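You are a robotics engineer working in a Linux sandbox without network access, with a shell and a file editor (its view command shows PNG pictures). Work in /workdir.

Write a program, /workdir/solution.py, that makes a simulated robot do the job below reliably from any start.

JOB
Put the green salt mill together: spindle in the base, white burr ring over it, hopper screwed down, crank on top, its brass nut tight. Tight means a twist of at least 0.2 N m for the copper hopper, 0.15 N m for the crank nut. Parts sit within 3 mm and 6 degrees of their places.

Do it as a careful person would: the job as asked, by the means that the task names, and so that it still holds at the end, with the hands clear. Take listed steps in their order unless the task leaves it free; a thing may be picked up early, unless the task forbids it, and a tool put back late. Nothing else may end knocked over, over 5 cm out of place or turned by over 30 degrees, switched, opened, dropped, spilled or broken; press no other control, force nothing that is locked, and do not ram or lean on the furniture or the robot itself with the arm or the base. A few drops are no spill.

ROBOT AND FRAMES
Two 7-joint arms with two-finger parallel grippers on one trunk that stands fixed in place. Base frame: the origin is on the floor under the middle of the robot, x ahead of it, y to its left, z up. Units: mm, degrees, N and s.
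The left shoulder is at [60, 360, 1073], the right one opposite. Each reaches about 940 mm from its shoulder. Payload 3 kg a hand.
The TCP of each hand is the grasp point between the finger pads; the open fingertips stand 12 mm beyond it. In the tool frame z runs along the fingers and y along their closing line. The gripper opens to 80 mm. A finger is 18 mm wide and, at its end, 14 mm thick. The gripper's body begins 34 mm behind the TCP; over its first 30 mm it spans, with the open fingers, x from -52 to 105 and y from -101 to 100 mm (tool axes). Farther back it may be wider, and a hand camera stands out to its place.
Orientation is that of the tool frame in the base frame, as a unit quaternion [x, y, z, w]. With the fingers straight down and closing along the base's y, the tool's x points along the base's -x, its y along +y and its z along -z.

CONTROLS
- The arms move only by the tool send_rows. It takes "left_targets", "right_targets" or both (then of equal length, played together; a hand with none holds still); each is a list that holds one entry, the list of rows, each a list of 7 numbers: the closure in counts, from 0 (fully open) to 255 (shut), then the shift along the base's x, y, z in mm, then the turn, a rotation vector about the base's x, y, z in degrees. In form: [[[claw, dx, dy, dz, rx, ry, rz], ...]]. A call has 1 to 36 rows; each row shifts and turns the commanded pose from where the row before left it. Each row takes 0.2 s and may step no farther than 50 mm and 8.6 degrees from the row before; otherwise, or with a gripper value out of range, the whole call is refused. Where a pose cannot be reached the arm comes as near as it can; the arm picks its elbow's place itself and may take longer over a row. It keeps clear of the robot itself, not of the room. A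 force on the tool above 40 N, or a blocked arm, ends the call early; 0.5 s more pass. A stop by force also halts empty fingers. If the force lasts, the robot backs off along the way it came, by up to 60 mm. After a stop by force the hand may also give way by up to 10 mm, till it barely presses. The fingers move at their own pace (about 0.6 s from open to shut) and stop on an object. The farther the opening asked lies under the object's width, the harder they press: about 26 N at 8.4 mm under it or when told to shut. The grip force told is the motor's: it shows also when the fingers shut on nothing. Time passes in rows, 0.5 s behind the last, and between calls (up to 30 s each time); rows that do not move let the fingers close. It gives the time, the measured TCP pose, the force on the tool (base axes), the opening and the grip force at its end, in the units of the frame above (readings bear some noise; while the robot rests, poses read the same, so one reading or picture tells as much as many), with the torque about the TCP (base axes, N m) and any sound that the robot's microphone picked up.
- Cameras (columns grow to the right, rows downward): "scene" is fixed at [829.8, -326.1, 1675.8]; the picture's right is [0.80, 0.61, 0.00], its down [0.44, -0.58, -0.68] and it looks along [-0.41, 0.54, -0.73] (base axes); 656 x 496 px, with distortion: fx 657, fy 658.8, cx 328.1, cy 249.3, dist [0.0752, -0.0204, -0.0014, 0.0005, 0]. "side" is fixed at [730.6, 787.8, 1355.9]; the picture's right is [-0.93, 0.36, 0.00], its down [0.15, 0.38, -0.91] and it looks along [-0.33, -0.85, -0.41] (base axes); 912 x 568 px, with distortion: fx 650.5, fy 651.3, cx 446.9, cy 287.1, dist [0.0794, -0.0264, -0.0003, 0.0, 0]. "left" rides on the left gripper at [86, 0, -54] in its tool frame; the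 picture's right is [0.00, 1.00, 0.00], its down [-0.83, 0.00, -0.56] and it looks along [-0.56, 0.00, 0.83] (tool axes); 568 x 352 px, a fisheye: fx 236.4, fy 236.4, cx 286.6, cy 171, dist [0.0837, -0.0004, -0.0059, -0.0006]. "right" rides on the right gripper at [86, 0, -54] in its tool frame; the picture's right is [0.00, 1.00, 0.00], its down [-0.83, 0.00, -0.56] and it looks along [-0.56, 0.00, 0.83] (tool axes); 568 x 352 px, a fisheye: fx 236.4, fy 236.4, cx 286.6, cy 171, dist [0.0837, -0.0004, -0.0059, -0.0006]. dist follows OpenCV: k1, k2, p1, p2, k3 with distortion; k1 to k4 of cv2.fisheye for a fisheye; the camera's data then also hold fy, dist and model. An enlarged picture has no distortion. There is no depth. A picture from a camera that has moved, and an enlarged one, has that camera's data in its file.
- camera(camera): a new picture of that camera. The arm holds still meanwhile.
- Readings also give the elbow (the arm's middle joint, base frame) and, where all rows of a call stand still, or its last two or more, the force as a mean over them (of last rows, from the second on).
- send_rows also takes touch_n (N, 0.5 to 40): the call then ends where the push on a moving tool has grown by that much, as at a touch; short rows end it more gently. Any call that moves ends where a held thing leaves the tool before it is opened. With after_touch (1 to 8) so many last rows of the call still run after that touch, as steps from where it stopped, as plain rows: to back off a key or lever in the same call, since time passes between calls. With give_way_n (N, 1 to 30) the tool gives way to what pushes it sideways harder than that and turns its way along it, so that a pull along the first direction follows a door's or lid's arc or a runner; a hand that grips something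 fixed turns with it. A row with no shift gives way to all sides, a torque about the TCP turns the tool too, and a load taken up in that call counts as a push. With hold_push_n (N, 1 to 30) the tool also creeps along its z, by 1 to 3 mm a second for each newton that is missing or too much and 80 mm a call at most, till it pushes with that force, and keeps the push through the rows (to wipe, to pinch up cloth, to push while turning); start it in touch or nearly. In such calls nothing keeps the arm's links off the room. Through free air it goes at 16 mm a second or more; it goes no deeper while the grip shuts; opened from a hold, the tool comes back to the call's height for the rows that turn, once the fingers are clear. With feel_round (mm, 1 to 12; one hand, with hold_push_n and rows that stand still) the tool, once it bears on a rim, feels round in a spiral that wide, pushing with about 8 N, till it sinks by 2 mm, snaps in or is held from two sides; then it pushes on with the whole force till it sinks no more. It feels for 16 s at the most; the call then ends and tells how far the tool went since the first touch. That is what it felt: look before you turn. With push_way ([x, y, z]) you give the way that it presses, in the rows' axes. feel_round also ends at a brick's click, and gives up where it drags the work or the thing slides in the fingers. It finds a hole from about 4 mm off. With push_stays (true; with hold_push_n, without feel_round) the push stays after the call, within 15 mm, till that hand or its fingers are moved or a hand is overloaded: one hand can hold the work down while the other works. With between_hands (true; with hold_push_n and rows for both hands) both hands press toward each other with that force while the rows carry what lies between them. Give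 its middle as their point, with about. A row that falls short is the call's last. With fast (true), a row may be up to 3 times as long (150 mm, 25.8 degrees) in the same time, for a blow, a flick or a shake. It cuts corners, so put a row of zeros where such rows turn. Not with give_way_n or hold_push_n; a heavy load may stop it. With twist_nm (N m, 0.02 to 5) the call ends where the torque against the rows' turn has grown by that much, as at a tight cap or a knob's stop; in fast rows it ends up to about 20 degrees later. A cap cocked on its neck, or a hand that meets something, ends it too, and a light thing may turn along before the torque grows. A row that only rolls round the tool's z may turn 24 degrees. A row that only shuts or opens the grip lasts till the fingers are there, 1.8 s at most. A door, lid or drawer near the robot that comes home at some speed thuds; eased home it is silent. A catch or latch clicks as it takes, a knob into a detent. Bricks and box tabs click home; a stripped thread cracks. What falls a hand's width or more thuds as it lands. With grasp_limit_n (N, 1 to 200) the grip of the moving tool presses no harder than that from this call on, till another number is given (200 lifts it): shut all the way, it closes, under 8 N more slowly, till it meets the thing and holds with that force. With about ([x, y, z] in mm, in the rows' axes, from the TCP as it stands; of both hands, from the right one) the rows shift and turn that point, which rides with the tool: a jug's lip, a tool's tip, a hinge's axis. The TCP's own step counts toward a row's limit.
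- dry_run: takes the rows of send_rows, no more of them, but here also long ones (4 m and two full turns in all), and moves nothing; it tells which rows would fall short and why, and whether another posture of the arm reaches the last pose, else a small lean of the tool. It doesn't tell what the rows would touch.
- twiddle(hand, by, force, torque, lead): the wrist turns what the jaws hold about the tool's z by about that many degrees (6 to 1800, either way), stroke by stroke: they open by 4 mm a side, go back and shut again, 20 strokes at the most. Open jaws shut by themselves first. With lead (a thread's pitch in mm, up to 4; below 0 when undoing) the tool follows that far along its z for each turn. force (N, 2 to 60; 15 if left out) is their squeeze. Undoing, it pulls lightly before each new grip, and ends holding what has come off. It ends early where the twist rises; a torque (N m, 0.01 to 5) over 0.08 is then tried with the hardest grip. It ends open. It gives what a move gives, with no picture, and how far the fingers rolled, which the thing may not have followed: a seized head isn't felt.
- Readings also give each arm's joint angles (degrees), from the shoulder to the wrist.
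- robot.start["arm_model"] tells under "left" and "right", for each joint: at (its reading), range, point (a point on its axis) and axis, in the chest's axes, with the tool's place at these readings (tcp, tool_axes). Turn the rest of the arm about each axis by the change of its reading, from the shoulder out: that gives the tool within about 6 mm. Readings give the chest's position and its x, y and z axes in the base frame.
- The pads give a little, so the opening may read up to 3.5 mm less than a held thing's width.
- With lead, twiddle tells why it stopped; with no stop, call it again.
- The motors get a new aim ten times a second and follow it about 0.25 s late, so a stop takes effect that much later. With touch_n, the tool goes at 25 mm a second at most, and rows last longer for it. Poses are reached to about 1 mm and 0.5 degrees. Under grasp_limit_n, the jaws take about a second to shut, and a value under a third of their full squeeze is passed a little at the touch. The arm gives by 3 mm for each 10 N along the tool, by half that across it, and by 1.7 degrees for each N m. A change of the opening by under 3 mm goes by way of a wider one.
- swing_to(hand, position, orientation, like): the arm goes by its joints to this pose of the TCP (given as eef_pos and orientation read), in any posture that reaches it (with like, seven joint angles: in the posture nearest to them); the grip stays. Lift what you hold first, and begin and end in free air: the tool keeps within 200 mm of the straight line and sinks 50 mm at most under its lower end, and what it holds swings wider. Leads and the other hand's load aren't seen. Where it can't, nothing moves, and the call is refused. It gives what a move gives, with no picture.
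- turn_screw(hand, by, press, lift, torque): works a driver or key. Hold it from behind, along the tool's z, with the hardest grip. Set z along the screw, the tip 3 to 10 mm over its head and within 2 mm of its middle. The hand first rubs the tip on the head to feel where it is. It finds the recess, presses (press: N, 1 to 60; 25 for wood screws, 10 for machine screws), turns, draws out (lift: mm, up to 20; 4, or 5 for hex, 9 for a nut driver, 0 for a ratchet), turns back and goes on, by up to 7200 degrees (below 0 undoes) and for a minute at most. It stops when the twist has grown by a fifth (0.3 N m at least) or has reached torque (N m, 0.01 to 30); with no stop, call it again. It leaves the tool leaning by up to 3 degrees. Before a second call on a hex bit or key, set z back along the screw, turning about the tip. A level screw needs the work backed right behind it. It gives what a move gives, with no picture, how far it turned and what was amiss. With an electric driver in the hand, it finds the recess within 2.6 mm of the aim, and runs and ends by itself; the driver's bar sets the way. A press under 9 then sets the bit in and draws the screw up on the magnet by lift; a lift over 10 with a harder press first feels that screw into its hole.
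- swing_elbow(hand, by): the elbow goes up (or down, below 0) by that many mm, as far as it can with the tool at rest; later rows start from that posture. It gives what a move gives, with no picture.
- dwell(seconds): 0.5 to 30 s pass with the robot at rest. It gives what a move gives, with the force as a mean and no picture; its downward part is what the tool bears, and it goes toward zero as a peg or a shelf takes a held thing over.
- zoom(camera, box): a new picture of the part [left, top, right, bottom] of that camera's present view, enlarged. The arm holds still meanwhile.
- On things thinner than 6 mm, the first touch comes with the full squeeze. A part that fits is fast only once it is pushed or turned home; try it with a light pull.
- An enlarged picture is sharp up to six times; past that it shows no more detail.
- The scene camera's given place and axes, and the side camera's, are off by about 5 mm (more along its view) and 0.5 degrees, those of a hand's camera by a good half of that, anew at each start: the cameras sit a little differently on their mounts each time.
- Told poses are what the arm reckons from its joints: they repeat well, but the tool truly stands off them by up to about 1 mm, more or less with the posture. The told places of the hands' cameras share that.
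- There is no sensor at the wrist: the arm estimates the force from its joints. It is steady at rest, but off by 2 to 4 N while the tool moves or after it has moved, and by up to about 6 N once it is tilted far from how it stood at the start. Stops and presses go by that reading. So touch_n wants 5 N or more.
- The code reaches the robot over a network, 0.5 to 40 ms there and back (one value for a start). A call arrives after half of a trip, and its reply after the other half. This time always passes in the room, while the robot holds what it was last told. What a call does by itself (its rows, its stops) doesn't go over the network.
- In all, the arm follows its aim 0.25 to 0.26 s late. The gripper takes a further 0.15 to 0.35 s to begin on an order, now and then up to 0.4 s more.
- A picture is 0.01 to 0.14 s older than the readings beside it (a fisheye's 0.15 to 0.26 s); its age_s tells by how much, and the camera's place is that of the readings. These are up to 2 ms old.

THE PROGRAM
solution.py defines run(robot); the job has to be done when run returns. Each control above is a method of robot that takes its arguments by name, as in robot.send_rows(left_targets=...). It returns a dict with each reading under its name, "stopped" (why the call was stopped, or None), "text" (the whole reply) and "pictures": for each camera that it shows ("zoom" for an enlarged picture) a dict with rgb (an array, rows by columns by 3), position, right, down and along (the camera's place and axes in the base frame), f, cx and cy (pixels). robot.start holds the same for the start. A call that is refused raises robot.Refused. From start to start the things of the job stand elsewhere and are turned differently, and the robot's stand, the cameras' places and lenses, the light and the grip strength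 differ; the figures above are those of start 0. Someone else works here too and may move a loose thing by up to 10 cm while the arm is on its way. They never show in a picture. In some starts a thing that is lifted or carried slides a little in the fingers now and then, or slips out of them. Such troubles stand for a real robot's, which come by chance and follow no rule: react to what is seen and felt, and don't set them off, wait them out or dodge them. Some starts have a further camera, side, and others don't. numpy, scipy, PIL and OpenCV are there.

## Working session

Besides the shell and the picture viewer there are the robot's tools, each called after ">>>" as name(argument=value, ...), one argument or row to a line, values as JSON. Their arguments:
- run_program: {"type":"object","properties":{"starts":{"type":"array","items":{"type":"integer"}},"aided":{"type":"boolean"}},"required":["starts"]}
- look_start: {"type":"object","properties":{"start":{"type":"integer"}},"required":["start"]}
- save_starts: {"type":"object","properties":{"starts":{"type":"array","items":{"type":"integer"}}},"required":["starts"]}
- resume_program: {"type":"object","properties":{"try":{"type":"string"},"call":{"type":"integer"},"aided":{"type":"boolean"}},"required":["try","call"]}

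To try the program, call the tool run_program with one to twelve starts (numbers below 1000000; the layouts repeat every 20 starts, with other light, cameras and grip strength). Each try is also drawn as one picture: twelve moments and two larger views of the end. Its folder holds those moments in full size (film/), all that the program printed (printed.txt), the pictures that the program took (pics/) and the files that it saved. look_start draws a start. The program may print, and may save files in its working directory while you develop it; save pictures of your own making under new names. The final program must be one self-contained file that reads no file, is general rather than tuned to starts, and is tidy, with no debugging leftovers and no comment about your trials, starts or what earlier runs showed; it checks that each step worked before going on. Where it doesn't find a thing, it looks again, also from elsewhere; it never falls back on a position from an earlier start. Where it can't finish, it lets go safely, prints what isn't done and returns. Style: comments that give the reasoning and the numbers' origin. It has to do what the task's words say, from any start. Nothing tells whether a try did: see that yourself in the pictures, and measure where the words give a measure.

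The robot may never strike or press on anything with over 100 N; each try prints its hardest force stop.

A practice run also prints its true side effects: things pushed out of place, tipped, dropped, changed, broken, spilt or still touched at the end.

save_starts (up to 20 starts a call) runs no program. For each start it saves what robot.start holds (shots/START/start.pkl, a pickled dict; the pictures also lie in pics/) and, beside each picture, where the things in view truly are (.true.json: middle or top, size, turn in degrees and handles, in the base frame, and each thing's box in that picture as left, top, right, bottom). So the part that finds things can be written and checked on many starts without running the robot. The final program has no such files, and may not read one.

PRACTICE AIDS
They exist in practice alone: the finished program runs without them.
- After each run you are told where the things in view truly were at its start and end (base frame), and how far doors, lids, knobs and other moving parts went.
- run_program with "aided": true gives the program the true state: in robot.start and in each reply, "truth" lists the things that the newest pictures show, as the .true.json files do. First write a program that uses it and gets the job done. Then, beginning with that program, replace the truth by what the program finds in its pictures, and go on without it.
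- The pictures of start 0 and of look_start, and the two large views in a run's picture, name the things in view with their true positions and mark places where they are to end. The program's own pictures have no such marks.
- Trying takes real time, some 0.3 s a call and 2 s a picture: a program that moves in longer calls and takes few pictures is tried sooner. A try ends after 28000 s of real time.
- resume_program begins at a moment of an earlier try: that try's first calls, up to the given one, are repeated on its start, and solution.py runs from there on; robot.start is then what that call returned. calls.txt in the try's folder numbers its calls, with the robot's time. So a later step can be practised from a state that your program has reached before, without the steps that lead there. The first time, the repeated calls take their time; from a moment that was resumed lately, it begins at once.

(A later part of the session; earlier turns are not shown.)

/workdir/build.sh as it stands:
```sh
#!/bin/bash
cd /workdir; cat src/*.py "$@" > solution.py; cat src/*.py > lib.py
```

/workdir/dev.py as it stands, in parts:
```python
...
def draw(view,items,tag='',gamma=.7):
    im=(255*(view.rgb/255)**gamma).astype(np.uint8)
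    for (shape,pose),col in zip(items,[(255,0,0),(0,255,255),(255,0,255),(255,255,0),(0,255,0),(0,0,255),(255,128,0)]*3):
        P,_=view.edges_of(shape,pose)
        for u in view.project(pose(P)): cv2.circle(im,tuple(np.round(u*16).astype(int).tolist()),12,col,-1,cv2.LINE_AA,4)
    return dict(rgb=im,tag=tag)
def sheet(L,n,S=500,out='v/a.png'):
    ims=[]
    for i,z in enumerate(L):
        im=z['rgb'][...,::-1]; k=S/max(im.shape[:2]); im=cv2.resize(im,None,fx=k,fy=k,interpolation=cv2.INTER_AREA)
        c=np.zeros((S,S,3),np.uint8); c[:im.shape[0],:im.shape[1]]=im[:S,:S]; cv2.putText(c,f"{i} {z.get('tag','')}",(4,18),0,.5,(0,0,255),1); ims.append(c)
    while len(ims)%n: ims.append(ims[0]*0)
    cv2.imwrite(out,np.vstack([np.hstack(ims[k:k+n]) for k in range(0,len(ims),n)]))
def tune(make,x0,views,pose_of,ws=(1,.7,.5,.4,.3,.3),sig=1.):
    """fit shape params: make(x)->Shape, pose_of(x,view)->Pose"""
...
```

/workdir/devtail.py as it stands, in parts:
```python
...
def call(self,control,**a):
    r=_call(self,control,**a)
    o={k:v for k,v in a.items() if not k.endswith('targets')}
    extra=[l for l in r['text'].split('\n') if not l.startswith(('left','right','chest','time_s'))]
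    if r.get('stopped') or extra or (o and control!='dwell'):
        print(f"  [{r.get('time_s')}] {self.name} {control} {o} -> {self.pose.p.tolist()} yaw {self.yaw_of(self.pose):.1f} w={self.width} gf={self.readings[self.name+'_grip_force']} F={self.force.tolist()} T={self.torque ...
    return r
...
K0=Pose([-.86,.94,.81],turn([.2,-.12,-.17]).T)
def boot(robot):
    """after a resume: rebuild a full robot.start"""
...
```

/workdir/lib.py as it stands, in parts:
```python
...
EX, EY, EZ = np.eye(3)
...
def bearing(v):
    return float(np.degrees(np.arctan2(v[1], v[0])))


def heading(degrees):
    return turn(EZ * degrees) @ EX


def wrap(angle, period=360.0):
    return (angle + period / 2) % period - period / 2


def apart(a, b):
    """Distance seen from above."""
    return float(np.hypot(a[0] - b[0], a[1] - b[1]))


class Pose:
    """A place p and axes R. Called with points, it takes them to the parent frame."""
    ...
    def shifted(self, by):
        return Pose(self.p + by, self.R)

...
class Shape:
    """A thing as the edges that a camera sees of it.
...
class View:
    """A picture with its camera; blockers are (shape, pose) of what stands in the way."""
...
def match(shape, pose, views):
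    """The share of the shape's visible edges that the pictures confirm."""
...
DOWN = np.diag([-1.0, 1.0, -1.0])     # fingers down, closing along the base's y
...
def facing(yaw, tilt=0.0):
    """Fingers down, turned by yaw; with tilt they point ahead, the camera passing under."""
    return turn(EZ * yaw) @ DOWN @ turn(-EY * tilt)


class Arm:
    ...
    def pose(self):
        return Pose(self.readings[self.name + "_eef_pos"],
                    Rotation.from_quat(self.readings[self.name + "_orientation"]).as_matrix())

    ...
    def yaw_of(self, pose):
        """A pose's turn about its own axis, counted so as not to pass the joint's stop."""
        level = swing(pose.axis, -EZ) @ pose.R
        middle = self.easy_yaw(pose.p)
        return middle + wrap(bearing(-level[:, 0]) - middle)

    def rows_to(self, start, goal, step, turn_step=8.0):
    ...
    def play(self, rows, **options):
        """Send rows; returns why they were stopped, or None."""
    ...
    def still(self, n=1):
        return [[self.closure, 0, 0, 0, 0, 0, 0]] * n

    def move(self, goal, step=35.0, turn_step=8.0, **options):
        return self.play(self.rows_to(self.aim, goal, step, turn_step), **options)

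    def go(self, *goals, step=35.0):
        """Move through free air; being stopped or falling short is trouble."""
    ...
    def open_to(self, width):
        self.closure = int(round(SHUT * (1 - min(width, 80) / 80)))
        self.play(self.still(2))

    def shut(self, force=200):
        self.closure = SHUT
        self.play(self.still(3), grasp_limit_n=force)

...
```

>>> resume_program(
  try="016_start0",
  call=197,
  aided=true,
)

```text
start 0: the program ran to its end; ended at 654 s after 102 calls; force stops 0; side effects: none; picture: runs/018_start0/film.png
truly, at the start (base frame, mm): salt mill base middle [527.0, 154.0, 953.0], turned -92.0 degrees; burr spindle middle [494.0, 262.0, 976.0], turned -29.0 degrees; burr ring middle [514.0, 5.0, 929.0], turned 69.0 degrees; mill crank middle [436.0, 176.0, 937.0], turned -89.0 degrees; copper hopper middle [589.0, 11.0, 955.0], turned 10.0 degrees; crank nut middle [603.0, 340.0, 926.0], turned -10.0 degrees; spindle block middle [597.0, 275.0, 928.0], turned -90.0 degrees
truly, at the end (base frame, mm): salt mill base middle [527.0, 155.0, 953.0], turned -100.0 degrees; burr spindle middle [526.0, 155.0, 1019.0], turned -48.0 degrees; mill crank middle [519.0, 114.0, 1077.0], turned -101.0 degrees; copper hopper middle [527.0, 155.0, 1015.0], turned -66.0 degrees; crank nut middle [526.0, 155.0, 1077.0], turned -26.0 degrees; spindle block middle [597.0, 275.0, 928.0], turned -90.0 degrees; dinner plate middle [795.0, 130.0, 930.0], turned -90.0 degrees
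start keys ['stopped', 'text', 'time_s', 'chest position', 'chest axes', 'fingers rolled', 'strokes', 'truth', 'pictures', 'arm_model']
fork idle 0.309 0.311 [-0.09  0.17  0.13] (-83.0, -50.0, -103.0)
  [542.0] left send_rows {'grasp_limit_n': 200} -> [527.6, 155.7, 1082.7] yaw 51.2 w=22.8 gf=25.9 F=[-0.1, -0.4, 0.7] T=[-0.13, 0.18, 0.12] | 
shut 0.267 [-0.11  0.18  0.12]
roll 15 0.045 [ 0.   -0.05  0.35] 22.8 (-97.0, -51.0, -103.0)
roll 30 0.038 [0.   0.06 0.31] 22.8 (-111.0, -51.0, -103.0)
roll 45 0.059 [0.17 0.18 0.35] 23.0 (-123.0, -51.0, -103.0)
roll 60 0.111 [0.18 0.11 0.37] 23.2 (-124.0, -52.0, -104.0)
roll 75 0.013 [0.02 0.23 0.35] 22.8 (-126.0, -52.0, -104.0)
roll 90 0.068 [ 0.14 -0.17  0.39] 23.2 (-134.0, -52.0, -104.0)
roll 105 0.253 [0.13 0.19 0.  ] 23.0 (-133.0, -51.0, -103.0)
roll 120 0.007 [0.09 0.13 0.46] 23.2 (-135.0, -52.0, -104.0)
roll 135 0.136 [-0.07  0.19  0.23] 23.0 (-135.0, -52.0, -103.0)
roll 150 0.009 [0.13 0.03 0.21] 23.0 (-136.0, -52.0, -104.0)
roll 165 0.157 [0.07 0.21 0.14] 23.0 (-136.0, -52.0, -103.0)
roll 180 0.058 [0.29 0.33 0.3 ] 23.0 (-138.0, -53.0, -104.0)
roll 195 0.191 [0.02 0.24 0.23] 23.0 (-136.0, -51.0, -103.0)
roll 210 0.024 [0.18 0.04 0.28] 23.0 (-139.0, -53.0, -104.0)
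open 0.271 0.277 [0.16 0.05 0.16] (-137.0, -51.0, -102.0)
  [600.9] left send_rows {'grasp_limit_n': 200} -> [527.9, 155.3, 1082.5] yaw -158.9 w=23.0 gf=26.2 F=[-0.2, 0.1, -0.3] T=[0.14, 0.06, 0.17] | 
unroll 15 0.478 [0.1  0.17 0.01] (-131.0, -48.0, -99.0)
unroll 30 0.575 [-0.05  0.42 -0.12] (-122.0, -48.0, -99.0)
unroll 45 0.371 [ 0.15  0.1  -0.01] (-123.0, -49.0, -100.0)
unroll 60 0.552 [0.11 0.   0.01] (-122.0, -48.0, -99.0)
unroll 75 0.384 [-0.07  0.27  0.01] (-123.0, -49.0, -101.0)
unroll 90 0.504 [ 0.16  0.23 -0.08] (-122.0, -48.0, -99.0)
unroll 105 0.332 [-0.12  0.01  0.09] (-123.0, -49.0, -101.0)
unroll 120 0.419 [-0.15  0.2   0.07] (-116.0, -48.0, -100.0)
unroll 135 0.437 [-0.19  0.26  0.2 ] (-100.0, -49.0, -100.0)
unroll 150 0.4 [0.13 0.07 0.29] (-86.0, -48.0, -100.0)
unroll 165 0.378 [0.09 0.01 0.26] (-71.0, -48.0, -100.0)
unroll 180 0.329 [-0.13 -0.16 -0.04] (-56.0, -48.0, -100.0)
unroll 195 0.335 [0.25 0.1  0.37] (-41.0, -49.0, -101.0)
unroll 210 0.324 [0.02 0.06 0.08] (-26.0, -48.0, -100.0)
open 0.293 [-0.08  0.04  0.1 ]
```

```bash
cd /workdir && cat runs/018_start0/printed.txt | cut -c1-430
```

```text
start keys ['stopped', 'text', 'time_s', 'chest position', 'chest axes', 'fingers rolled', 'strokes', 'truth', 'pictures', 'arm_model']
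fork idle 0.309 0.311 [-0.09  0.17  0.13] (-83.0, -50.0, -103.0)
  [542.0] left send_rows {'grasp_limit_n': 200} -> [527.6, 155.7, 1082.7] yaw 51.2 w=22.8 gf=25.9 F=[-0.1, -0.4, 0.7] T=[-0.13, 0.18, 0.12] | 
shut 0.267 [-0.11  0.18  0.12]
roll 15 0.045 [ 0.   -0.05  0.35] 22.8 (-97.0, -51.0, -103.0)
roll 30 0.038 [0.   0.06 0.31] 22.8 (-111.0, -51.0, -103.0)
roll 45 0.059 [0.17 0.18 0.35] 23.0 (-123.0, -51.0, -103.0)
roll 60 0.111 [0.18 0.11 0.37] 23.2 (-124.0, -52.0, -104.0)
roll 75 0.013 [0.02 0.23 0.35] 22.8 (-126.0, -52.0, -104.0)
roll 90 0.068 [ 0.14 -0.17  0.39] 23.2 (-134.0, -52.0, -104.0)
roll 105 0.253 [0.13 0.19 0.  ] 23.0 (-133.0, -51.0, -103.0)
roll 120 0.007 [0.09 0.13 0.46] 23.2 (-135.0, -52.0, -104.0)
roll 135 0.136 [-0.07  0.19  0.23] 23.0 (-135.0, -52.0, -103.0)
roll 150 0.009 [0.13 0.03 0.21] 23.0 (-136.0, -52.0, -104.0)
roll 165 0.157 [0.07 0.21 0.14] 23.0 (-136.0, -52.0, -103.0)
roll 180 0.058 [0.29 0.33 0.3 ] 23.0 (-138.0, -53.0, -104.0)
roll 195 0.191 [0.02 0.24 0.23] 23.0 (-136.0, -51.0, -103.0)
roll 210 0.024 [0.18 0.04 0.28] 23.0 (-139.0, -53.0, -104.0)
open 0.271 0.277 [0.16 0.05 0.16] (-137.0, -51.0, -102.0)
  [600.9] left send_rows {'grasp_limit_n': 200} -> [527.9, 155.3, 1082.5] yaw -158.9 w=23.0 gf=26.2 F=[-0.2, 0.1, -0.3] T=[0.14, 0.06, 0.17] | 
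unroll 15 0.478 [0.1  0.17 0.01] (-131.0, -48.0, -99.0)
unroll 30 0.575 [-0.05  0.42 -0.12] (-122.0, -48.0, -99.0)
unroll 45 0.371 [ 0.15  0.1  -0.01] (-123.0, -49.0, -100.0)
unroll 60 0.552 [0.11 0.   0.01] (-122.0, -48.0, -99.0)
unroll 75 0.384 [-0.07  0.27  0.01] (-123.0, -49.0, -101.0)
unroll 90 0.504 [ 0.16  0.23 -0.08] (-122.0, -48.0, -99.0)
unroll 105 0.332 [-0.12  0.01  0.09] (-123.0, -49.0, -101.0)
unroll 120 0.419 [-0.15  0.2   0.07] (-116.0, -48.0, -100.0)
unroll 135 0.437 [-0.19  0.26  0.2 ] (-100.0, -49.0, -100.0)
unroll 150 0.4 [0.13 0.07 0.29] (-86.0, -48.0, -100.0)
unroll 165 0.378 [0.09 0.01 0.26] (-71.0, -48.0, -100.0)
unroll 180 0.329 [-0.13 -0.16 -0.04] (-56.0, -48.0, -100.0)
unroll 195 0.335 [0.25 0.1  0.37] (-41.0, -49.0, -101.0)
unroll 210 0.324 [0.02 0.06 0.08] (-26.0, -48.0, -100.0)
open 0.293 [-0.08  0.04  0.1 ]
```

```bash
cd /workdir
cat > e9.py <<'EOF'
def run(robot):
    L,Rr=boot(robot); L.mount=L.mount@K0
    def tq():
        return round(float(np.mean([L.call('dwell',seconds=.5)['left_ft_torque'][2] for k in range(3)])),2)
    def tr():
        r=robot.camera(camera='side'); T={t['name'].split()[-1]:t['yaw'] for t in r['truth']}; return T.get('hopper'),T.get('base'),wrap(T.get('hopper')-T.get('base'))
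    L.move(L.aim.shifted(EZ*4),2)
    L.play([[L.closure,0,0,0,0,0,20]]*9)
    print('idle',tq(),tr())
    L.shut(); print('shut',tq(),L.width)
    for k in range(13):
        L.play([[255,0,0,0,0,0,-5]]*2); print('roll',10*k+10,tq(),L.force,tr())
    L.open_to(70);print('open',tq(),tr())
    L.shut()
    for k in range(8):
        L.play([[255,0,0,0,0,0,5]]*2); print('unroll',10*k+10,tq(),tr())
    L.open_to(70);print('open',tq(),tr()); L.shut()
    r=L.call('dwell',seconds=2); print('before',r['left_mean force'])
    L.move(L.aim.shifted(EZ*20),2); r=L.call('dwell',seconds=2); print('lifted',r['left_mean force'],L.pose.p,[(t['name'],t['centre']) for t in robot.camera(camera='side')['truth'] if 'base' in t['name']])
    L.move(L.aim.shifted(-EZ*20),2,touch_n=20); L.open_to(70)
EOF
./build.sh devtail.py e9.py
```

```text
(no output)
```

>>> resume_program(
  try="011_start0",
  call=112,
  aided=true,
)

```text
start 0: the program crashed; ended at 233 s after 11 calls; force stops 0; side effects: none; picture: runs/019_start0/film.png
truly, at the start (base frame, mm): salt mill base middle [527.0, 154.0, 953.0], turned -92.0 degrees; burr spindle middle [494.0, 262.0, 976.0], turned -29.0 degrees; burr ring middle [514.0, 5.0, 929.0], turned 69.0 degrees; mill crank middle [436.0, 176.0, 937.0], turned -89.0 degrees; copper hopper middle [589.0, 11.0, 955.0], turned 10.0 degrees; crank nut middle [603.0, 340.0, 926.0], turned -10.0 degrees; spindle block middle [597.0, 275.0, 928.0], turned -90.0 degrees
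truly, at the end (base frame, mm): salt mill base middle [527.0, 154.0, 953.0], turned -92.0 degrees; burr spindle middle [527.0, 154.0, 1018.0], turned -29.0 degrees; mill crank middle [436.0, 176.0, 937.0], turned -89.0 degrees; copper hopper middle [527.0, 154.0, 1015.0], turned 11.0 degrees; crank nut middle [603.0, 340.0, 926.0], turned -10.0 degrees; spindle block middle [597.0, 275.0, 928.0], turned -90.0 degrees; end drawer middle [625.0, 178.0, 770.0], slid to 0.0 (shut 0.0, open 400.0); dinner plate middle [795.0, 130.0, 930.0], turned -90.0 degrees
truly, parts that move: end drawer slides from 0 (shut) to 400 (open) mm: 0 at the start, 0 to 0 on the way, 0 at the end
start keys ['stopped', 'text', 'time_s', 'chest position', 'chest axes', 'fingers rolled', 'strokes', 'truth', 'pictures', 'arm_model']
Traceback (most recent call last):
  File "solution.py", line 655, in run
    print('idle',tq(),tr())
                      ~~^^
  File "solution.py", line 652, in tr
    r=robot.camera(camera='side'); T={t['name'].split()[-1]:t['yaw'] for t in r['truth']}; return T.get('hopper'),T.get('base'),wrap(T.get('hopper')-T.get('base'))
                                                            ~^^^^^^^
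KeyError: 'yaw'
```

```bash
cd /workdir && sed -i "s/:t\['yaw'\] for/:t.get('yaw') for/" e9.py && ./build.sh devtail.py e9.py
```

```text
(no output)
```

>>> resume_program(
  try="011_start0",
  call=112,
  aided=true,
)

```text
start 0: the program ran to its end; ended at 344 s after 138 calls; force stops 0; side effects: none; picture: runs/020_start0/film.png
truly, at the start (base frame, mm): salt mill base middle [527.0, 154.0, 953.0], turned -92.0 degrees; burr spindle middle [494.0, 262.0, 976.0], turned -29.0 degrees; burr ring middle [514.0, 5.0, 929.0], turned 69.0 degrees; mill crank middle [436.0, 176.0, 937.0], turned -89.0 degrees; copper hopper middle [589.0, 11.0, 955.0], turned 10.0 degrees; crank nut middle [603.0, 340.0, 926.0], turned -10.0 degrees; spindle block middle [597.0, 275.0, 928.0], turned -90.0 degrees
truly, at the end (base frame, mm): salt mill base middle [527.0, 154.0, 953.0], turned -126.0 degrees; burr spindle middle [527.0, 154.0, 1018.0], turned -63.0 degrees; mill crank middle [436.0, 176.0, 937.0], turned -89.0 degrees; copper hopper middle [527.0, 154.0, 1015.0], turned -16.0 degrees; crank nut middle [603.0, 340.0, 926.0], turned -10.0 degrees; spindle block middle [597.0, 275.0, 928.0], turned -90.0 degrees; end drawer middle [625.0, 178.0, 770.0], slid to 0.0 (shut 0.0, open 400.0); dinner plate middle [795.0, 130.0, 930.0], turned -90.0 degrees
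truly, parts that move: end drawer slides from 0 (shut) to 400 (open) mm: 0 at the start, 0 to 0 on the way, 0 at the end
start keys ['stopped', 'text', 'time_s', 'chest position', 'chest axes', 'fingers rolled', 'strokes', 'truth', 'pictures', 'arm_model']
idle 0.2 (11.0, -92.0, 103.0)
  [234.5] left send_rows {'grasp_limit_n': 200} -> [527.1, 154.3, 1046.8] yaw -0.6 w=55.0 gf=25.9 F=[-2.2, -0.4, 0.1] T=[0.34, 0.01, 0.15] | 
shut 0.19 55.0
roll 10 0.1 [-1.8 -0.4 -0.2] (1.0, -92.0, 93.0)
roll 20 0.2 [-2.2  0.6  1.1] (-9.0, -92.0, 83.0)
roll 30 0.16 [-2.6  1.8  1.7] (-19.0, -92.0, 73.0)
roll 40 0.16 [-0.3 -0.2 -0.4] (-29.0, -92.0, 63.0)
roll 50 0.08 [-3.  -1.   1.5] (-39.0, -92.0, 53.0)
roll 60 0.14 [-3.   0.8  1.4] (-49.0, -92.0, 43.0)
roll 70 0.28 [-1.9  0.1 -0.1] (-59.0, -92.0, 33.0)
roll 80 0.79 [-1.2  2.1 -0.1] (-67.0, -97.0, 30.0)
roll 90 0.46 [-4.3 -1.2  0.2] (-75.0, -105.0, 30.0)
roll 100 0.6 [-1.1 -0.9 -0.6] (-83.0, -113.0, 30.0)
roll 110 0.4 [-1.4 -0.6 -0.7] (-89.0, -118.0, 29.0)
roll 120 0.5 [-2.9 -2.4  0. ] (-92.0, -122.0, 30.0)
roll 130 0.46 [ 1.7 -0.2  0.5] (-96.0, -126.0, 30.0)
open 0.24 (-96.0, -126.0, 30.0)
  [295.3] left send_rows {'grasp_limit_n': 200} -> [527.2, 154.5, 1046.6] yaw -130.3 w=55.0 gf=26.0 F=[-1.4, 0.1, 0.7] T=[0.21, 0.01, 0.24] | 
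unroll 10 0.2 (-86.0, -126.0, 40.0)
unroll 20 0.06 (-76.0, -126.0, 50.0)
unroll 30 0.13 (-66.0, -126.0, 60.0)
unroll 40 0.05 (-56.0, -126.0, 70.0)
unroll 50 0.16 (-46.0, -126.0, 80.0)
unroll 60 0.17 (-36.0, -126.0, 90.0)
unroll 70 0.02 (-26.0, -126.0, 100.0)
unroll 80 0.11 (-16.0, -126.0, 110.0)
open 0.16 (-16.0, -126.0, 110.0)
  [333.0] left send_rows {'grasp_limit_n': 200} -> [527.8, 154.5, 1047.1] yaw -50.1 w=54.8 gf=25.8 F=[1.6, 0.1, 0.1] T=[0.09, -0.09, 0.19] | 
before [1.37, 0.54, 0.29]
lifted [-1.46, -0.58, -20.52] [ 527.7  154.5 1066.2] [('salt mill base', [527.0, 155.0, 972.0])]
  [343.1] left send_rows {'touch_n': 20} -> [527.7, 153.9, 1047.3] yaw -50.1 w=54.8 gf=26.1 F=[-1.4, -1.1, -15.3] T=[0.11, 0.21, 0.09] |
```

```bash
cd /workdir && awk '$2>285 && $2<297' runs/020_start0/calls.txt; cat > e10.py <<'EOF'
def run(robot):
    L,Rr=boot(robot); L.mount=L.mount@K0
    def tq():
        v=[L.call('dwell',seconds=.5)['left_ft_torque'][2] for k in range(4)]; return round(float(np.mean(v)),2),round(float(np.std(v)),2)
    def tr():
        r=robot.camera(camera='side'); T={t['name'].split()[-1]:t.get('yaw') for t in r['truth']}; return T.get('hopper'),T.get('base'),wrap(T.get('hopper')-T.get('base'))
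    L.call('dwell',seconds=30); L.call('dwell',seconds=30)
    print('idle',tq(),tr())
    L.play([[L.closure,0,0,0,0,0,3]]); print('idle',tq())
    L.shut(); print('shut',tq(),L.width)
    for k in range(16):
        L.play([[255,0,0,0,0,0,.6]]); print('unroll',.6*k+.6,'%.1f'%L.yaw_of(L.pose),tq(),tr() if k%4==3 else '')
    L.open_to(70);print('open',tq(),tr())
EOF
./build.sh devtail.py e10.py
```

```text
186 285.4 s dwell
187 285.4 s camera
188 286.3 s send_rows
189 287.4 s dwell
190 288.4 s dwell
191 289.4 s dwell
192 289.4 s camera
193 290.7 s send_rows
194 291.8 s dwell
195 292.8 s dwell
196 293.8 s dwell
197 293.8 s camera
198 295.3 s send_rows
199 296.2 s send_rows
```

>>> resume_program(
  try="020_start0",
  call=196,
  aided=true,
)

```text
start 0: the program ran to its end; ended at 452 s after 112 calls; force stops 0; side effects: none; picture: runs/021_start0/film.png
truly, at the start (base frame, mm): salt mill base middle [527.0, 154.0, 953.0], turned -92.0 degrees; burr spindle middle [494.0, 262.0, 976.0], turned -29.0 degrees; burr ring middle [514.0, 5.0, 929.0], turned 69.0 degrees; mill crank middle [436.0, 176.0, 937.0], turned -89.0 degrees; copper hopper middle [589.0, 11.0, 955.0], turned 10.0 degrees; crank nut middle [603.0, 340.0, 926.0], turned -10.0 degrees; spindle block middle [597.0, 275.0, 928.0], turned -90.0 degrees
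truly, at the end (base frame, mm): salt mill base middle [527.0, 155.0, 953.0], turned -126.0 degrees; burr spindle middle [528.0, 155.0, 1018.0], turned -62.0 degrees; mill crank middle [436.0, 176.0, 937.0], turned -89.0 degrees; copper hopper middle [527.0, 155.0, 1015.0], turned -86.0 degrees; crank nut middle [603.0, 340.0, 926.0], turned -10.0 degrees; spindle block middle [597.0, 275.0, 928.0], turned -90.0 degrees; end drawer middle [625.0, 178.0, 770.0], slid to 0.0 (shut 0.0, open 400.0); dinner plate middle [795.0, 130.0, 930.0], turned -90.0 degrees
truly, parts that move: end drawer slides from 0 (shut) to 400 (open) mm: 0 at the start, 0 to 0 on the way, 0 at the end
start keys ['stopped', 'text', 'time_s', 'chest position', 'chest axes', 'truth', 'pictures', 'arm_model']
idle (0.18, 0.02) (-96.0, -126.0, 30.0)
idle (0.2, 0.01)
  [366.3] left send_rows {'grasp_limit_n': 200} -> [527.3, 154.5, 1046.6] yaw -127.5 w=55.0 gf=26.1 F=[-0.2, -1.1, 0.8] T=[0.15, 0.14, 0.15] | 
shut (0.15, 0.02) 55.0
unroll 0.6 -127.5 (-0.14, 0.02) 
unroll 1.2 -126.2 (0.11, 0.03) 
unroll 1.7999999999999998 -125.7 (0.15, 0.05) 
unroll 2.4 -124.9 (0.18, 0.02) (-93.0, -126.0, 33.0)
unroll 3.0 -124.5 (0.1, 0.03) 
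unroll 3.6 -123.9 (0.13, 0.03) 
unroll 4.199999999999999 -123.3 (0.08, 0.03) 
unroll 4.8 -122.6 (0.14, 0.01) (-91.0, -126.0, 35.0)
unroll 5.3999999999999995 -122.1 (0.02, 0.04) 
unroll 5.999999999999999 -121.6 (0.11, 0.02) 
unroll 6.6 -120.7 (0.04, 0.04) 
unroll 7.199999999999999 -120.2 (0.11, 0.05) (-88.0, -126.0, 38.0)
unroll 7.799999999999999 -119.6 (0.18, 0.03) 
unroll 8.4 -119.1 (0.11, 0.02) 
unroll 9.0 -118.5 (0.18, 0.02) 
unroll 9.6 -118.0 (0.17, 0.02) (-86.0, -126.0, 40.0)
open (0.07, 0.0) (-86.0, -126.0, 40.0)
```

```bash
cd /workdir
cat > e11.py <<'EOF'
def run(robot):
    L,Rr=boot(robot); L.mount=L.mount@K0
    def tq():
        v=[L.call('dwell',seconds=.5)['left_ft_torque'][2] for k in range(2)]; return round(float(np.mean(v)),2)
    def tr():
        r=robot.camera(camera='side'); T={t['name'].split()[-1]:t.get('yaw') for t in r['truth']}; return T.get('hopper'),T.get('base'),wrap(T.get('hopper')-T.get('base'))
    L.play([[L.closure,0,0,0,0,0,20]]*3); print('idle',tq())
    L.shut(); print('shut',tq(),L.width)
    L.play(L.still(8),hold_push_n=15)
    L.play([[255,0,0,0,0,0,-1.5]]*10,hold_push_n=15); print(tq(),tr())
    L.open_to(70); L.call('dwell',seconds=30); print('idle',tq(),tr())
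    L.play([[L.closure,0,0,0,0,0,3]]); print('idle',tq())
    L.shut(); print('shut',tq(),L.width)
    for k in range(10):
        L.play([[255,0,0,0,0,0,.3]]); print('unroll',.3*k+.3,'%.1f'%L.yaw_of(L.pose),tq(),tr() if k%4==3 else '')
    L.open_to(70);print('open',tq(),tr())
EOF
./build.sh devtail.py e11.py
```

```text
(no output)
```

>>> resume_program(
  try="020_start0",
  call=196,
  aided=true,
)

```text
start 0: the program ran to its end; ended at 381 s after 63 calls; force stops 0; side effects: none; picture: runs/022_start0/film.png
truly, at the start (base frame, mm): salt mill base middle [527.0, 154.0, 953.0], turned -92.0 degrees; burr spindle middle [494.0, 262.0, 976.0], turned -29.0 degrees; burr ring middle [514.0, 5.0, 929.0], turned 69.0 degrees; mill crank middle [436.0, 176.0, 937.0], turned -89.0 degrees; copper hopper middle [589.0, 11.0, 955.0], turned 10.0 degrees; crank nut middle [603.0, 340.0, 926.0], turned -10.0 degrees; spindle block middle [597.0, 275.0, 928.0], turned -90.0 degrees
truly, at the end (base frame, mm): salt mill base middle [529.0, 156.0, 953.0], turned -129.0 degrees; burr spindle middle [529.0, 155.0, 1018.0], turned -65.0 degrees; mill crank middle [436.0, 176.0, 937.0], turned -89.0 degrees; copper hopper middle [529.0, 156.0, 1015.0], turned -98.0 degrees; crank nut middle [603.0, 340.0, 926.0], turned -10.0 degrees; spindle block middle [597.0, 275.0, 928.0], turned -90.0 degrees; end drawer middle [625.0, 178.0, 770.0], slid to 0.0 (shut 0.0, open 400.0); dinner plate middle [795.0, 130.0, 930.0], turned -90.0 degrees; cooling rack middle [805.0, 490.0, 927.0], turned -90.0 degrees
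truly, parts that move: end drawer slides from 0 (shut) to 400 (open) mm: 0 at the start, 0 to 0 on the way, 0 at the end
start keys ['stopped', 'text', 'time_s', 'chest position', 'chest axes', 'truth', 'pictures', 'arm_model']
idle 0.12
  [299.6] left send_rows {'grasp_limit_n': 200} -> [527.8, 154.8, 1046.6] yaw -70.4 w=55.8 gf=26.3 F=[1.4, 0.4, 0.6] T=[0.14, 0.11, 0.1] | 
shut 0.1 55.8
  [303.7] left send_rows {'hold_push_n': 15} -> [527.8, 154.8, 1046.6] yaw -70.4 w=55.8 gf=25.7 F=[-2.2, 2.6, 16.3] T=[0.17, 0.38, 0.1] | 
  [306.3] left send_rows {'hold_push_n': 15} -> [529.9, 157.7, 1046.2] yaw -84.4 w=55.5 gf=25.3 F=[-1.8, 8.2, 16.9] T=[0.15, -0.16, 0.41] | 
0.41 (-101.0, -131.0, 30.0)
idle 0.08 (-101.0, -131.0, 30.0)
idle 0.25
  [347.4] left send_rows {'grasp_limit_n': 200} -> [530.1, 154.9, 1043.1] yaw -82.3 w=55.8 gf=26.1 F=[5.3, 2.4, 8.2] T=[-0.11, 0.21, 0.27] | 
shut 0.24 55.8
unroll 0.3 -82.3 0.12 
unroll 0.6 -81.9 0.16 
unroll 0.8999999999999999 -81.5 0.13 
unroll 1.2 -81.4 0.2 (-100.0, -130.0, 30.0)
unroll 1.5 -81.2 0.01 
unroll 1.8 -80.9 0.15 
unroll 2.0999999999999996 -80.8 -0.03 
unroll 2.4 -80.3 -0.13 (-99.0, -129.0, 30.0)
unroll 2.6999999999999997 -80.2 -0.08 
unroll 2.9999999999999996 -80.1 -0.12 
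open 0.17 (-98.0, -129.0, 31.0)
```

```bash
cd /workdir && ./build.sh && python3 - <<'EOF'
from dev import *
P=pickle.load(open('runs/010_start0/pads.pkl','rb'))
for p in P: print(p[1],p[2],p[3],p[5])
sheet([dict(rgb=(255*(p[0]/255)**.6).astype(np.uint8)) for p in P],2,750)
im=[cv2.resize((255*(P[k][0]/255)**.6).astype(np.uint8)[130:430],None,fx=2.6,fy=2.6,interpolation=cv2.INTER_CUBIC) for k in (2,1)]
cv2.imwrite('v/a.png',np.vstack(im)[...,::-1])
EOF
```

```text
[346.1 346.1] [280.2 200.2] [ 85.36725652  -0.65973728 -54.05683814] 80.0
[483.2 483.2] [279.7  92.2] [ 85.36725652  -0.65973728 -54.05683814] 50.0
[736.4 736.4] [278.4 -72. ] [ 85.36725652  -0.65973728 -54.05683814] 20.0
[1103.2 1103.2] [ 279.1 -216.6] [ 85.36725652  -0.65973728 -54.05683814] 0.0
```

View /workdir/v/a.png

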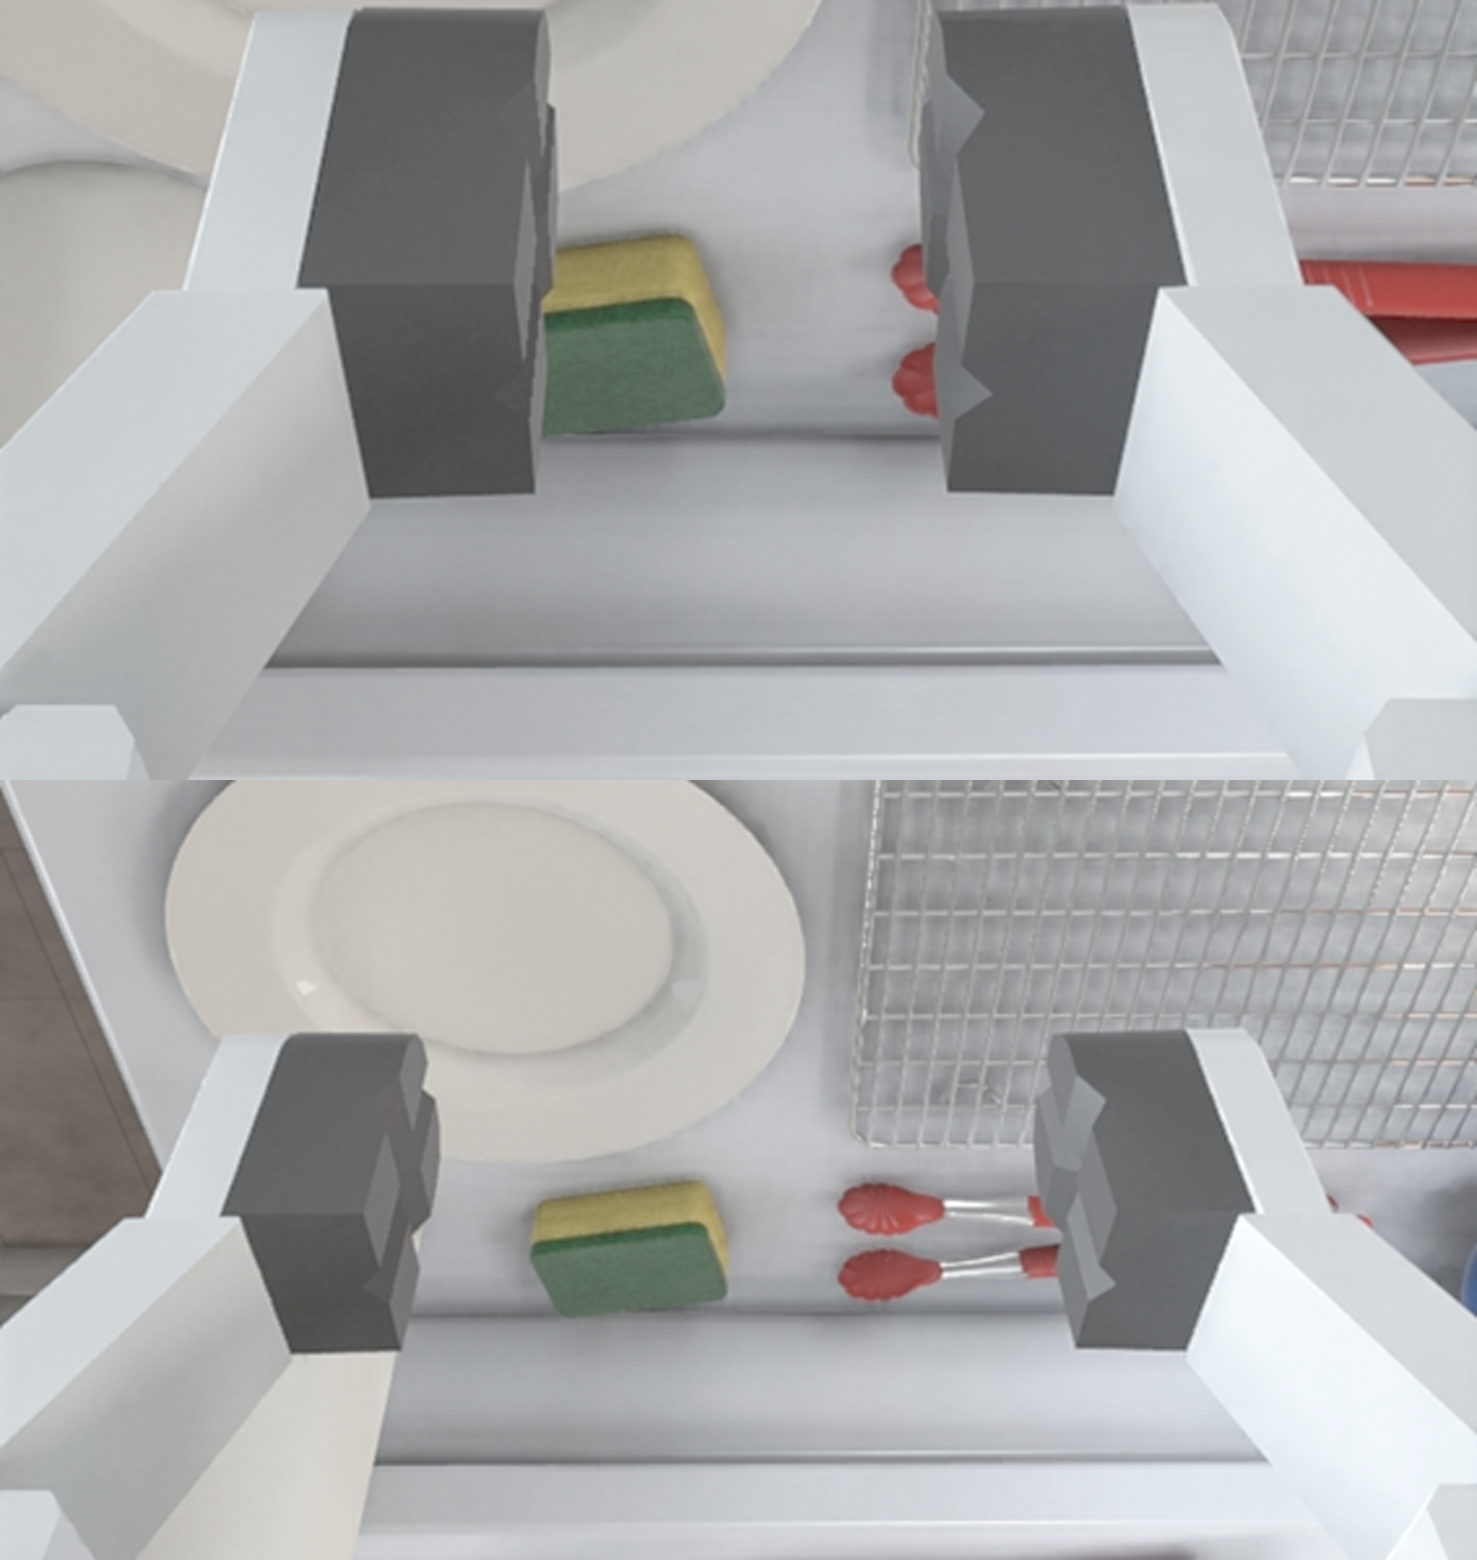

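```bash
cd /workdir && cat > t2.py <<'EOF'
from dev import *
P=pickle.load(open('runs/010_start0/pads.pkl','rb')); vs=[]
for rgb,f,c,p,R,w in P[:3]:
    v=View(dict(rgb=rgb,position=p,right=R[:,0],down=R[:,1],along=R[:,2],f=f[0],cx=c[0],cy=c[1])); v.w=w; vs.append(v)
print(vs[0].camera.p,vs[0].camera.R)
def mk(x,v):
    ox,oy,z0,a,t0,t1,t2,z1,r0=x; ls=[]
    for s in(-1,1):
        f=lambda X,Y,Z:(ox+X,oy+s*(v.w/2+Y),Z)
        ls+=[(f(a,t0,z0),f(a,t1,z1-2)),(f(a,t2,z0),f(-a,t2,z0)),(f(-a,1,z0),f(-a,t2,z0)),(f(a,1,z0),f(a,t2,z0)),(f(a,2,z1),f(a,12,z1))]
    return Shape(lines=ls)
x0=np.array([0,0,-4.4,8.3,9.45,9.3,8.06,11,0])
for sub in (vs,vs[:2],vs[1:],[vs[0],vs[2]]):
    x=tune(mk,x0,sub,lambda x,v:Pose(),ws=(1.5,1,.6,.5,.4,.3,.3,.3),sig=2); print(np.round(x,2),[round(match(mk(x,v),Pose(),[v]),2) for v in vs])
sheet([draw(v,[(mk(x,v),Pose())],gamma=.5) for v in vs],3,568)
EOF
python3 t2.py
```

```text
[ 85.36725652  -0.65973728 -54.05683814] [[-0.00117693 -0.82543908 -0.56448998]
 [ 0.99998956 -0.00346324  0.00297928]
 [-0.00441417 -0.56448058  0.82543454]]
[ 0.75  0.23 -5.22  8.75  9.31  9.32  8.14  9.86  0.  ] [0.93, 0.93, 0.94]
[ 0.66  0.21 -5.14  8.77  9.29  9.26  8.24  9.92  0.  ] [0.93, 0.92, 0.93]
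[ 0.79  0.24 -5.24  8.76  9.3   9.32  8.12  9.81  0.  ] [0.93, 0.93, 0.94]
[ 0.73  0.24 -5.22  8.76  9.32  9.33  8.13  9.87  0.  ] [0.93, 0.93, 0.94]
```

View /workdir/v/a.png

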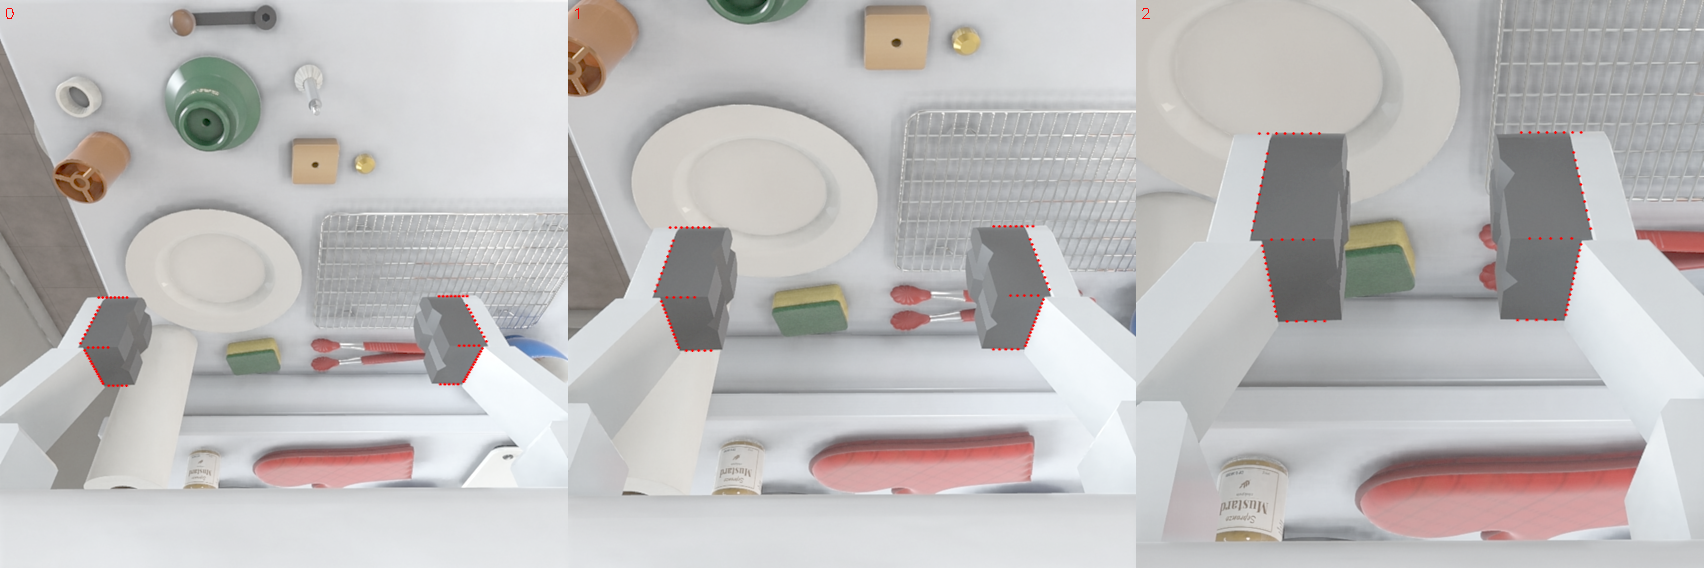

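```bash
cd /workdir
python3 - <<'EOF'
import json,glob,numpy as np
for s in range(20):
    T={}
    for f in glob.glob(f'shots/{s}/pics/*.true.json'):
        d=json.load(open(f)); d=d if isinstance(d,list) else d.get('things',d)
        for t in d: T[t['name']]=t
    if s==0: print({k:(v.get('centre'),v.get('size')) for k,v in T.items()})
    P={k.split()[-1]:v for k,v in T.items() if k in('salt mill base','burr spindle','burr ring','mill crank','copper hopper','crank nut')}
    b=np.array(P['base']['centre'][:2]); out=[]
    for k,v in P.items():
        c=np.array(v['centre'][:2])
        if k=='crank': c=c-40*np.array([np.cos(np.radians(v['yaw'])),np.sin(np.radians(v['yaw']))])
        near=sorted((np.linalg.norm(c-np.array(w['centre'][:2]))-min(w['size'][:2])/2,n.split()[-1]) for n,w in T.items() if 'centre' in w and w is not v and w['centre'][2]>918)
        out.append(f"{k}({c[0]:.0f},{c[1]:.0f}):{near[0][1]}{near[0][0]:.0f}")
    roll=[w['centre'] for n,w in T.items() if 'roll' in n]
    print(s,' '.join(sorted(out)),'roll',roll, [(P['spindle']['yaw'],P['spindle']['tilt'])] if P['spindle']['tilt']>5 else '')
EOF
cat > e12.py <<'EOF'
def run(robot):
    rd=dict(robot.start); L=Arm(robot,'left',rd); Rr=Arm(robot,'right',rd)
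    L.go(Pose([330,500,1230],DOWN)); Rr.go(Pose([330,-500,1230],DOWN))
    print(L.readings['left_joint angles'],L.readings['right_joint angles'])
    shown=0
    for arm in (L,Rr):
      for B in ([422,-77],[422,257],[644,-77],[644,257],[530,90]):
        B=np.array([*B,918.]); s=''
        b0=bearing(arm.shoulder-B)
        for off in (-20,0,20,40,60,80,100):
            d=b0-arm.side*off
            def fork(r,z=161): return Pose(B+heading(d)*r+EZ*z,facing(d+180,90))
            rows=[];a=arm.aim
            for g in (fork(150,240),fork(150),fork(82)): rows+=arm.rows_to(a,g,300,40); a=g
            r=robot.dry_run(**{arm.name+'_targets':[[[float(v) for v in r] for r in rows]]})
            ok='every row' in r['text']; s+=f' {off}:{"ok" if ok else "--"}'
            if shown<4 and (not ok or shown==0): print({k:v for k,v in r.items() if k not in('truth',)}); shown+=1
        print(arm.name,B[:2],round(apart(B,arm.shoulder)),s)
EOF
./build.sh devtail.py e12.py
```

```text
{'salt mill base': ([527.0, 154.0, 953.0], [110.0, 110.0, 70.0]), 'burr spindle': ([494.0, 262.0, 976.0], [30.0, 30.0, 117.0]), 'burr ring': ([514.0, 5.0, 929.0], [40.0, 40.0, 22.0]), 'mill crank': ([436.0, 176.0, 937.0], [101.0, 23.0, 38.0]), 'copper hopper': ([589.0, 11.0, 955.0], [58.0, 58.0, 74.0]), 'crank nut': ([603.0, 340.0, 926.0], [24.0, 24.0, 17.0]), 'spindle block': ([597.0, 275.0, 928.0], [56.0, 56.0, 20.0])}
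0 base(527,154):crank82 crank(435,216):base56 hopper(589,11):ring55 nut(603,340):block37 ring(514,5):hopper46 spindle(494,262):base58 roll [] 
1 base(570,63):block87 crank(503,184):block67 hopper(595,-69):nut76 nut(514,-35):ring41 ring(491,-91):nut49 spindle(561,256):crank51 roll [] 
2 base(488,90):spindle73 crank(423,231):block56 hopper(457,-93):ring78 nut(569,316):block78 ring(546,-53):hopper69 spindle(434,160):base33 roll [] [(-85.0, 96)]
3 base(644,-77):crank112 crank(552,38):nut60 hopper(686,-213):base87 nut(604,88):crank43 ring(560,-223):hopper97 spindle(686,188):block86 roll [] 
4 base(618,-67):plate94 crank(532,128):spindle73 hopper(615,-228):nut76 nut(537,-188):hopper59 ring(500,-11):base76 spindle(618,145):block48 roll [] 
5 base(511,-8):spindle90 crank(449,268):nut104 hopper(486,-130):base70 nut(562,243):rack86 ring(393,-15):base63 spindle(482,93):block44 roll [] 
6 base(422,50):crank117 crank(400,192):base88 hopper(489,-102):nut70 nut(463,-180):hopper53 ring(555,-190):nut81 spindle(530,202):block51 roll [[945.0, -135.0, 1033.0]] 
7 base(576,70):block79 crank(529,231):spindle46 hopper(570,-51):base66 nut(527,-126):hopper57 ring(471,-40):hopper71 spindle(499,178):crank45 roll [] 
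8 base(485,257):block85 crank(489,457):base145 hopper(597,66):ring83 nut(582,166):hopper72 ring(507,15):hopper74 spindle(616,358):block57 roll [] 
9 base(580,-27):hopper93 crank(515,181):spindle39 hopper(598,-148):base67 nut(569,190):block43 ring(496,-150):hopper73 spindle(471,150):crank35 roll [] 
10 base(581,167):block81 crank(488,145):base41 hopper(572,-14):ring54 nut(498,56):spindle46 ring(587,58):hopper45 spindle(490,-4):nut49 roll [[995.0, 15.0, 1033.0]] 
11 base(573,-7):plate89 crank(489,186):block96 hopper(597,-132):base72 nut(455,-8):spindle56 ring(457,-160):spindle67 spindle(464,-78):nut59 roll [] 
12 base(546,76):nut111 crank(460,259):spindle61 hopper(430,-54):base119 nut(602,-33):base68 ring(560,344):spindle58 spindle(489,329):ring53 roll [] 
13 base(437,92):ring87 crank(414,246):block58 hopper(482,-25):ring49 nut(340,32):base59 ring(414,-13):hopper40 spindle(510,-92):hopper44 roll [[895.0, -35.0, 1033.0]] 
14 base(571,-22):plate93 crank(603,167):hopper38 hopper(556,119):crank83 nut(460,6):base59 ring(385,-38):nut75 spindle(751,87):block44 roll [[785.0, -410.0, 1033.0]] 
15 base(500,-11):ring96 crank(538,133):block32 hopper(582,-132):base91 nut(478,-193):hopper92 ring(616,-17):base61 spindle(606,197):block45 roll [] 
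16 base(517,103):plate96 crank(378,198):spindle79 hopper(458,-9):ring63 nut(478,236):block42 ring(539,-27):hopper54 spindle(396,106):base66 roll [] 
17 base(507,100):spindle71 crank(467,259):block61 hopper(549,-33):base84 nut(416,125):spindle30 ring(437,5):base63 spindle(445,160):base31 roll [[945.0, -35.0, 1033.0]] [(-70.0, 96)]
18 base(465,92):ring120 crank(579,320):block118 hopper(600,-65):nut85 nut(513,-109):ring51 ring(479,-47):nut59 spindle(603,93):block54 roll [] 
19 base(512,-9):plate100 crank(408,81):ring37 hopper(533,-152):base90 nut(414,-101):base79 ring(390,27):base72 spindle(471,118):crank46 roll [] 
```

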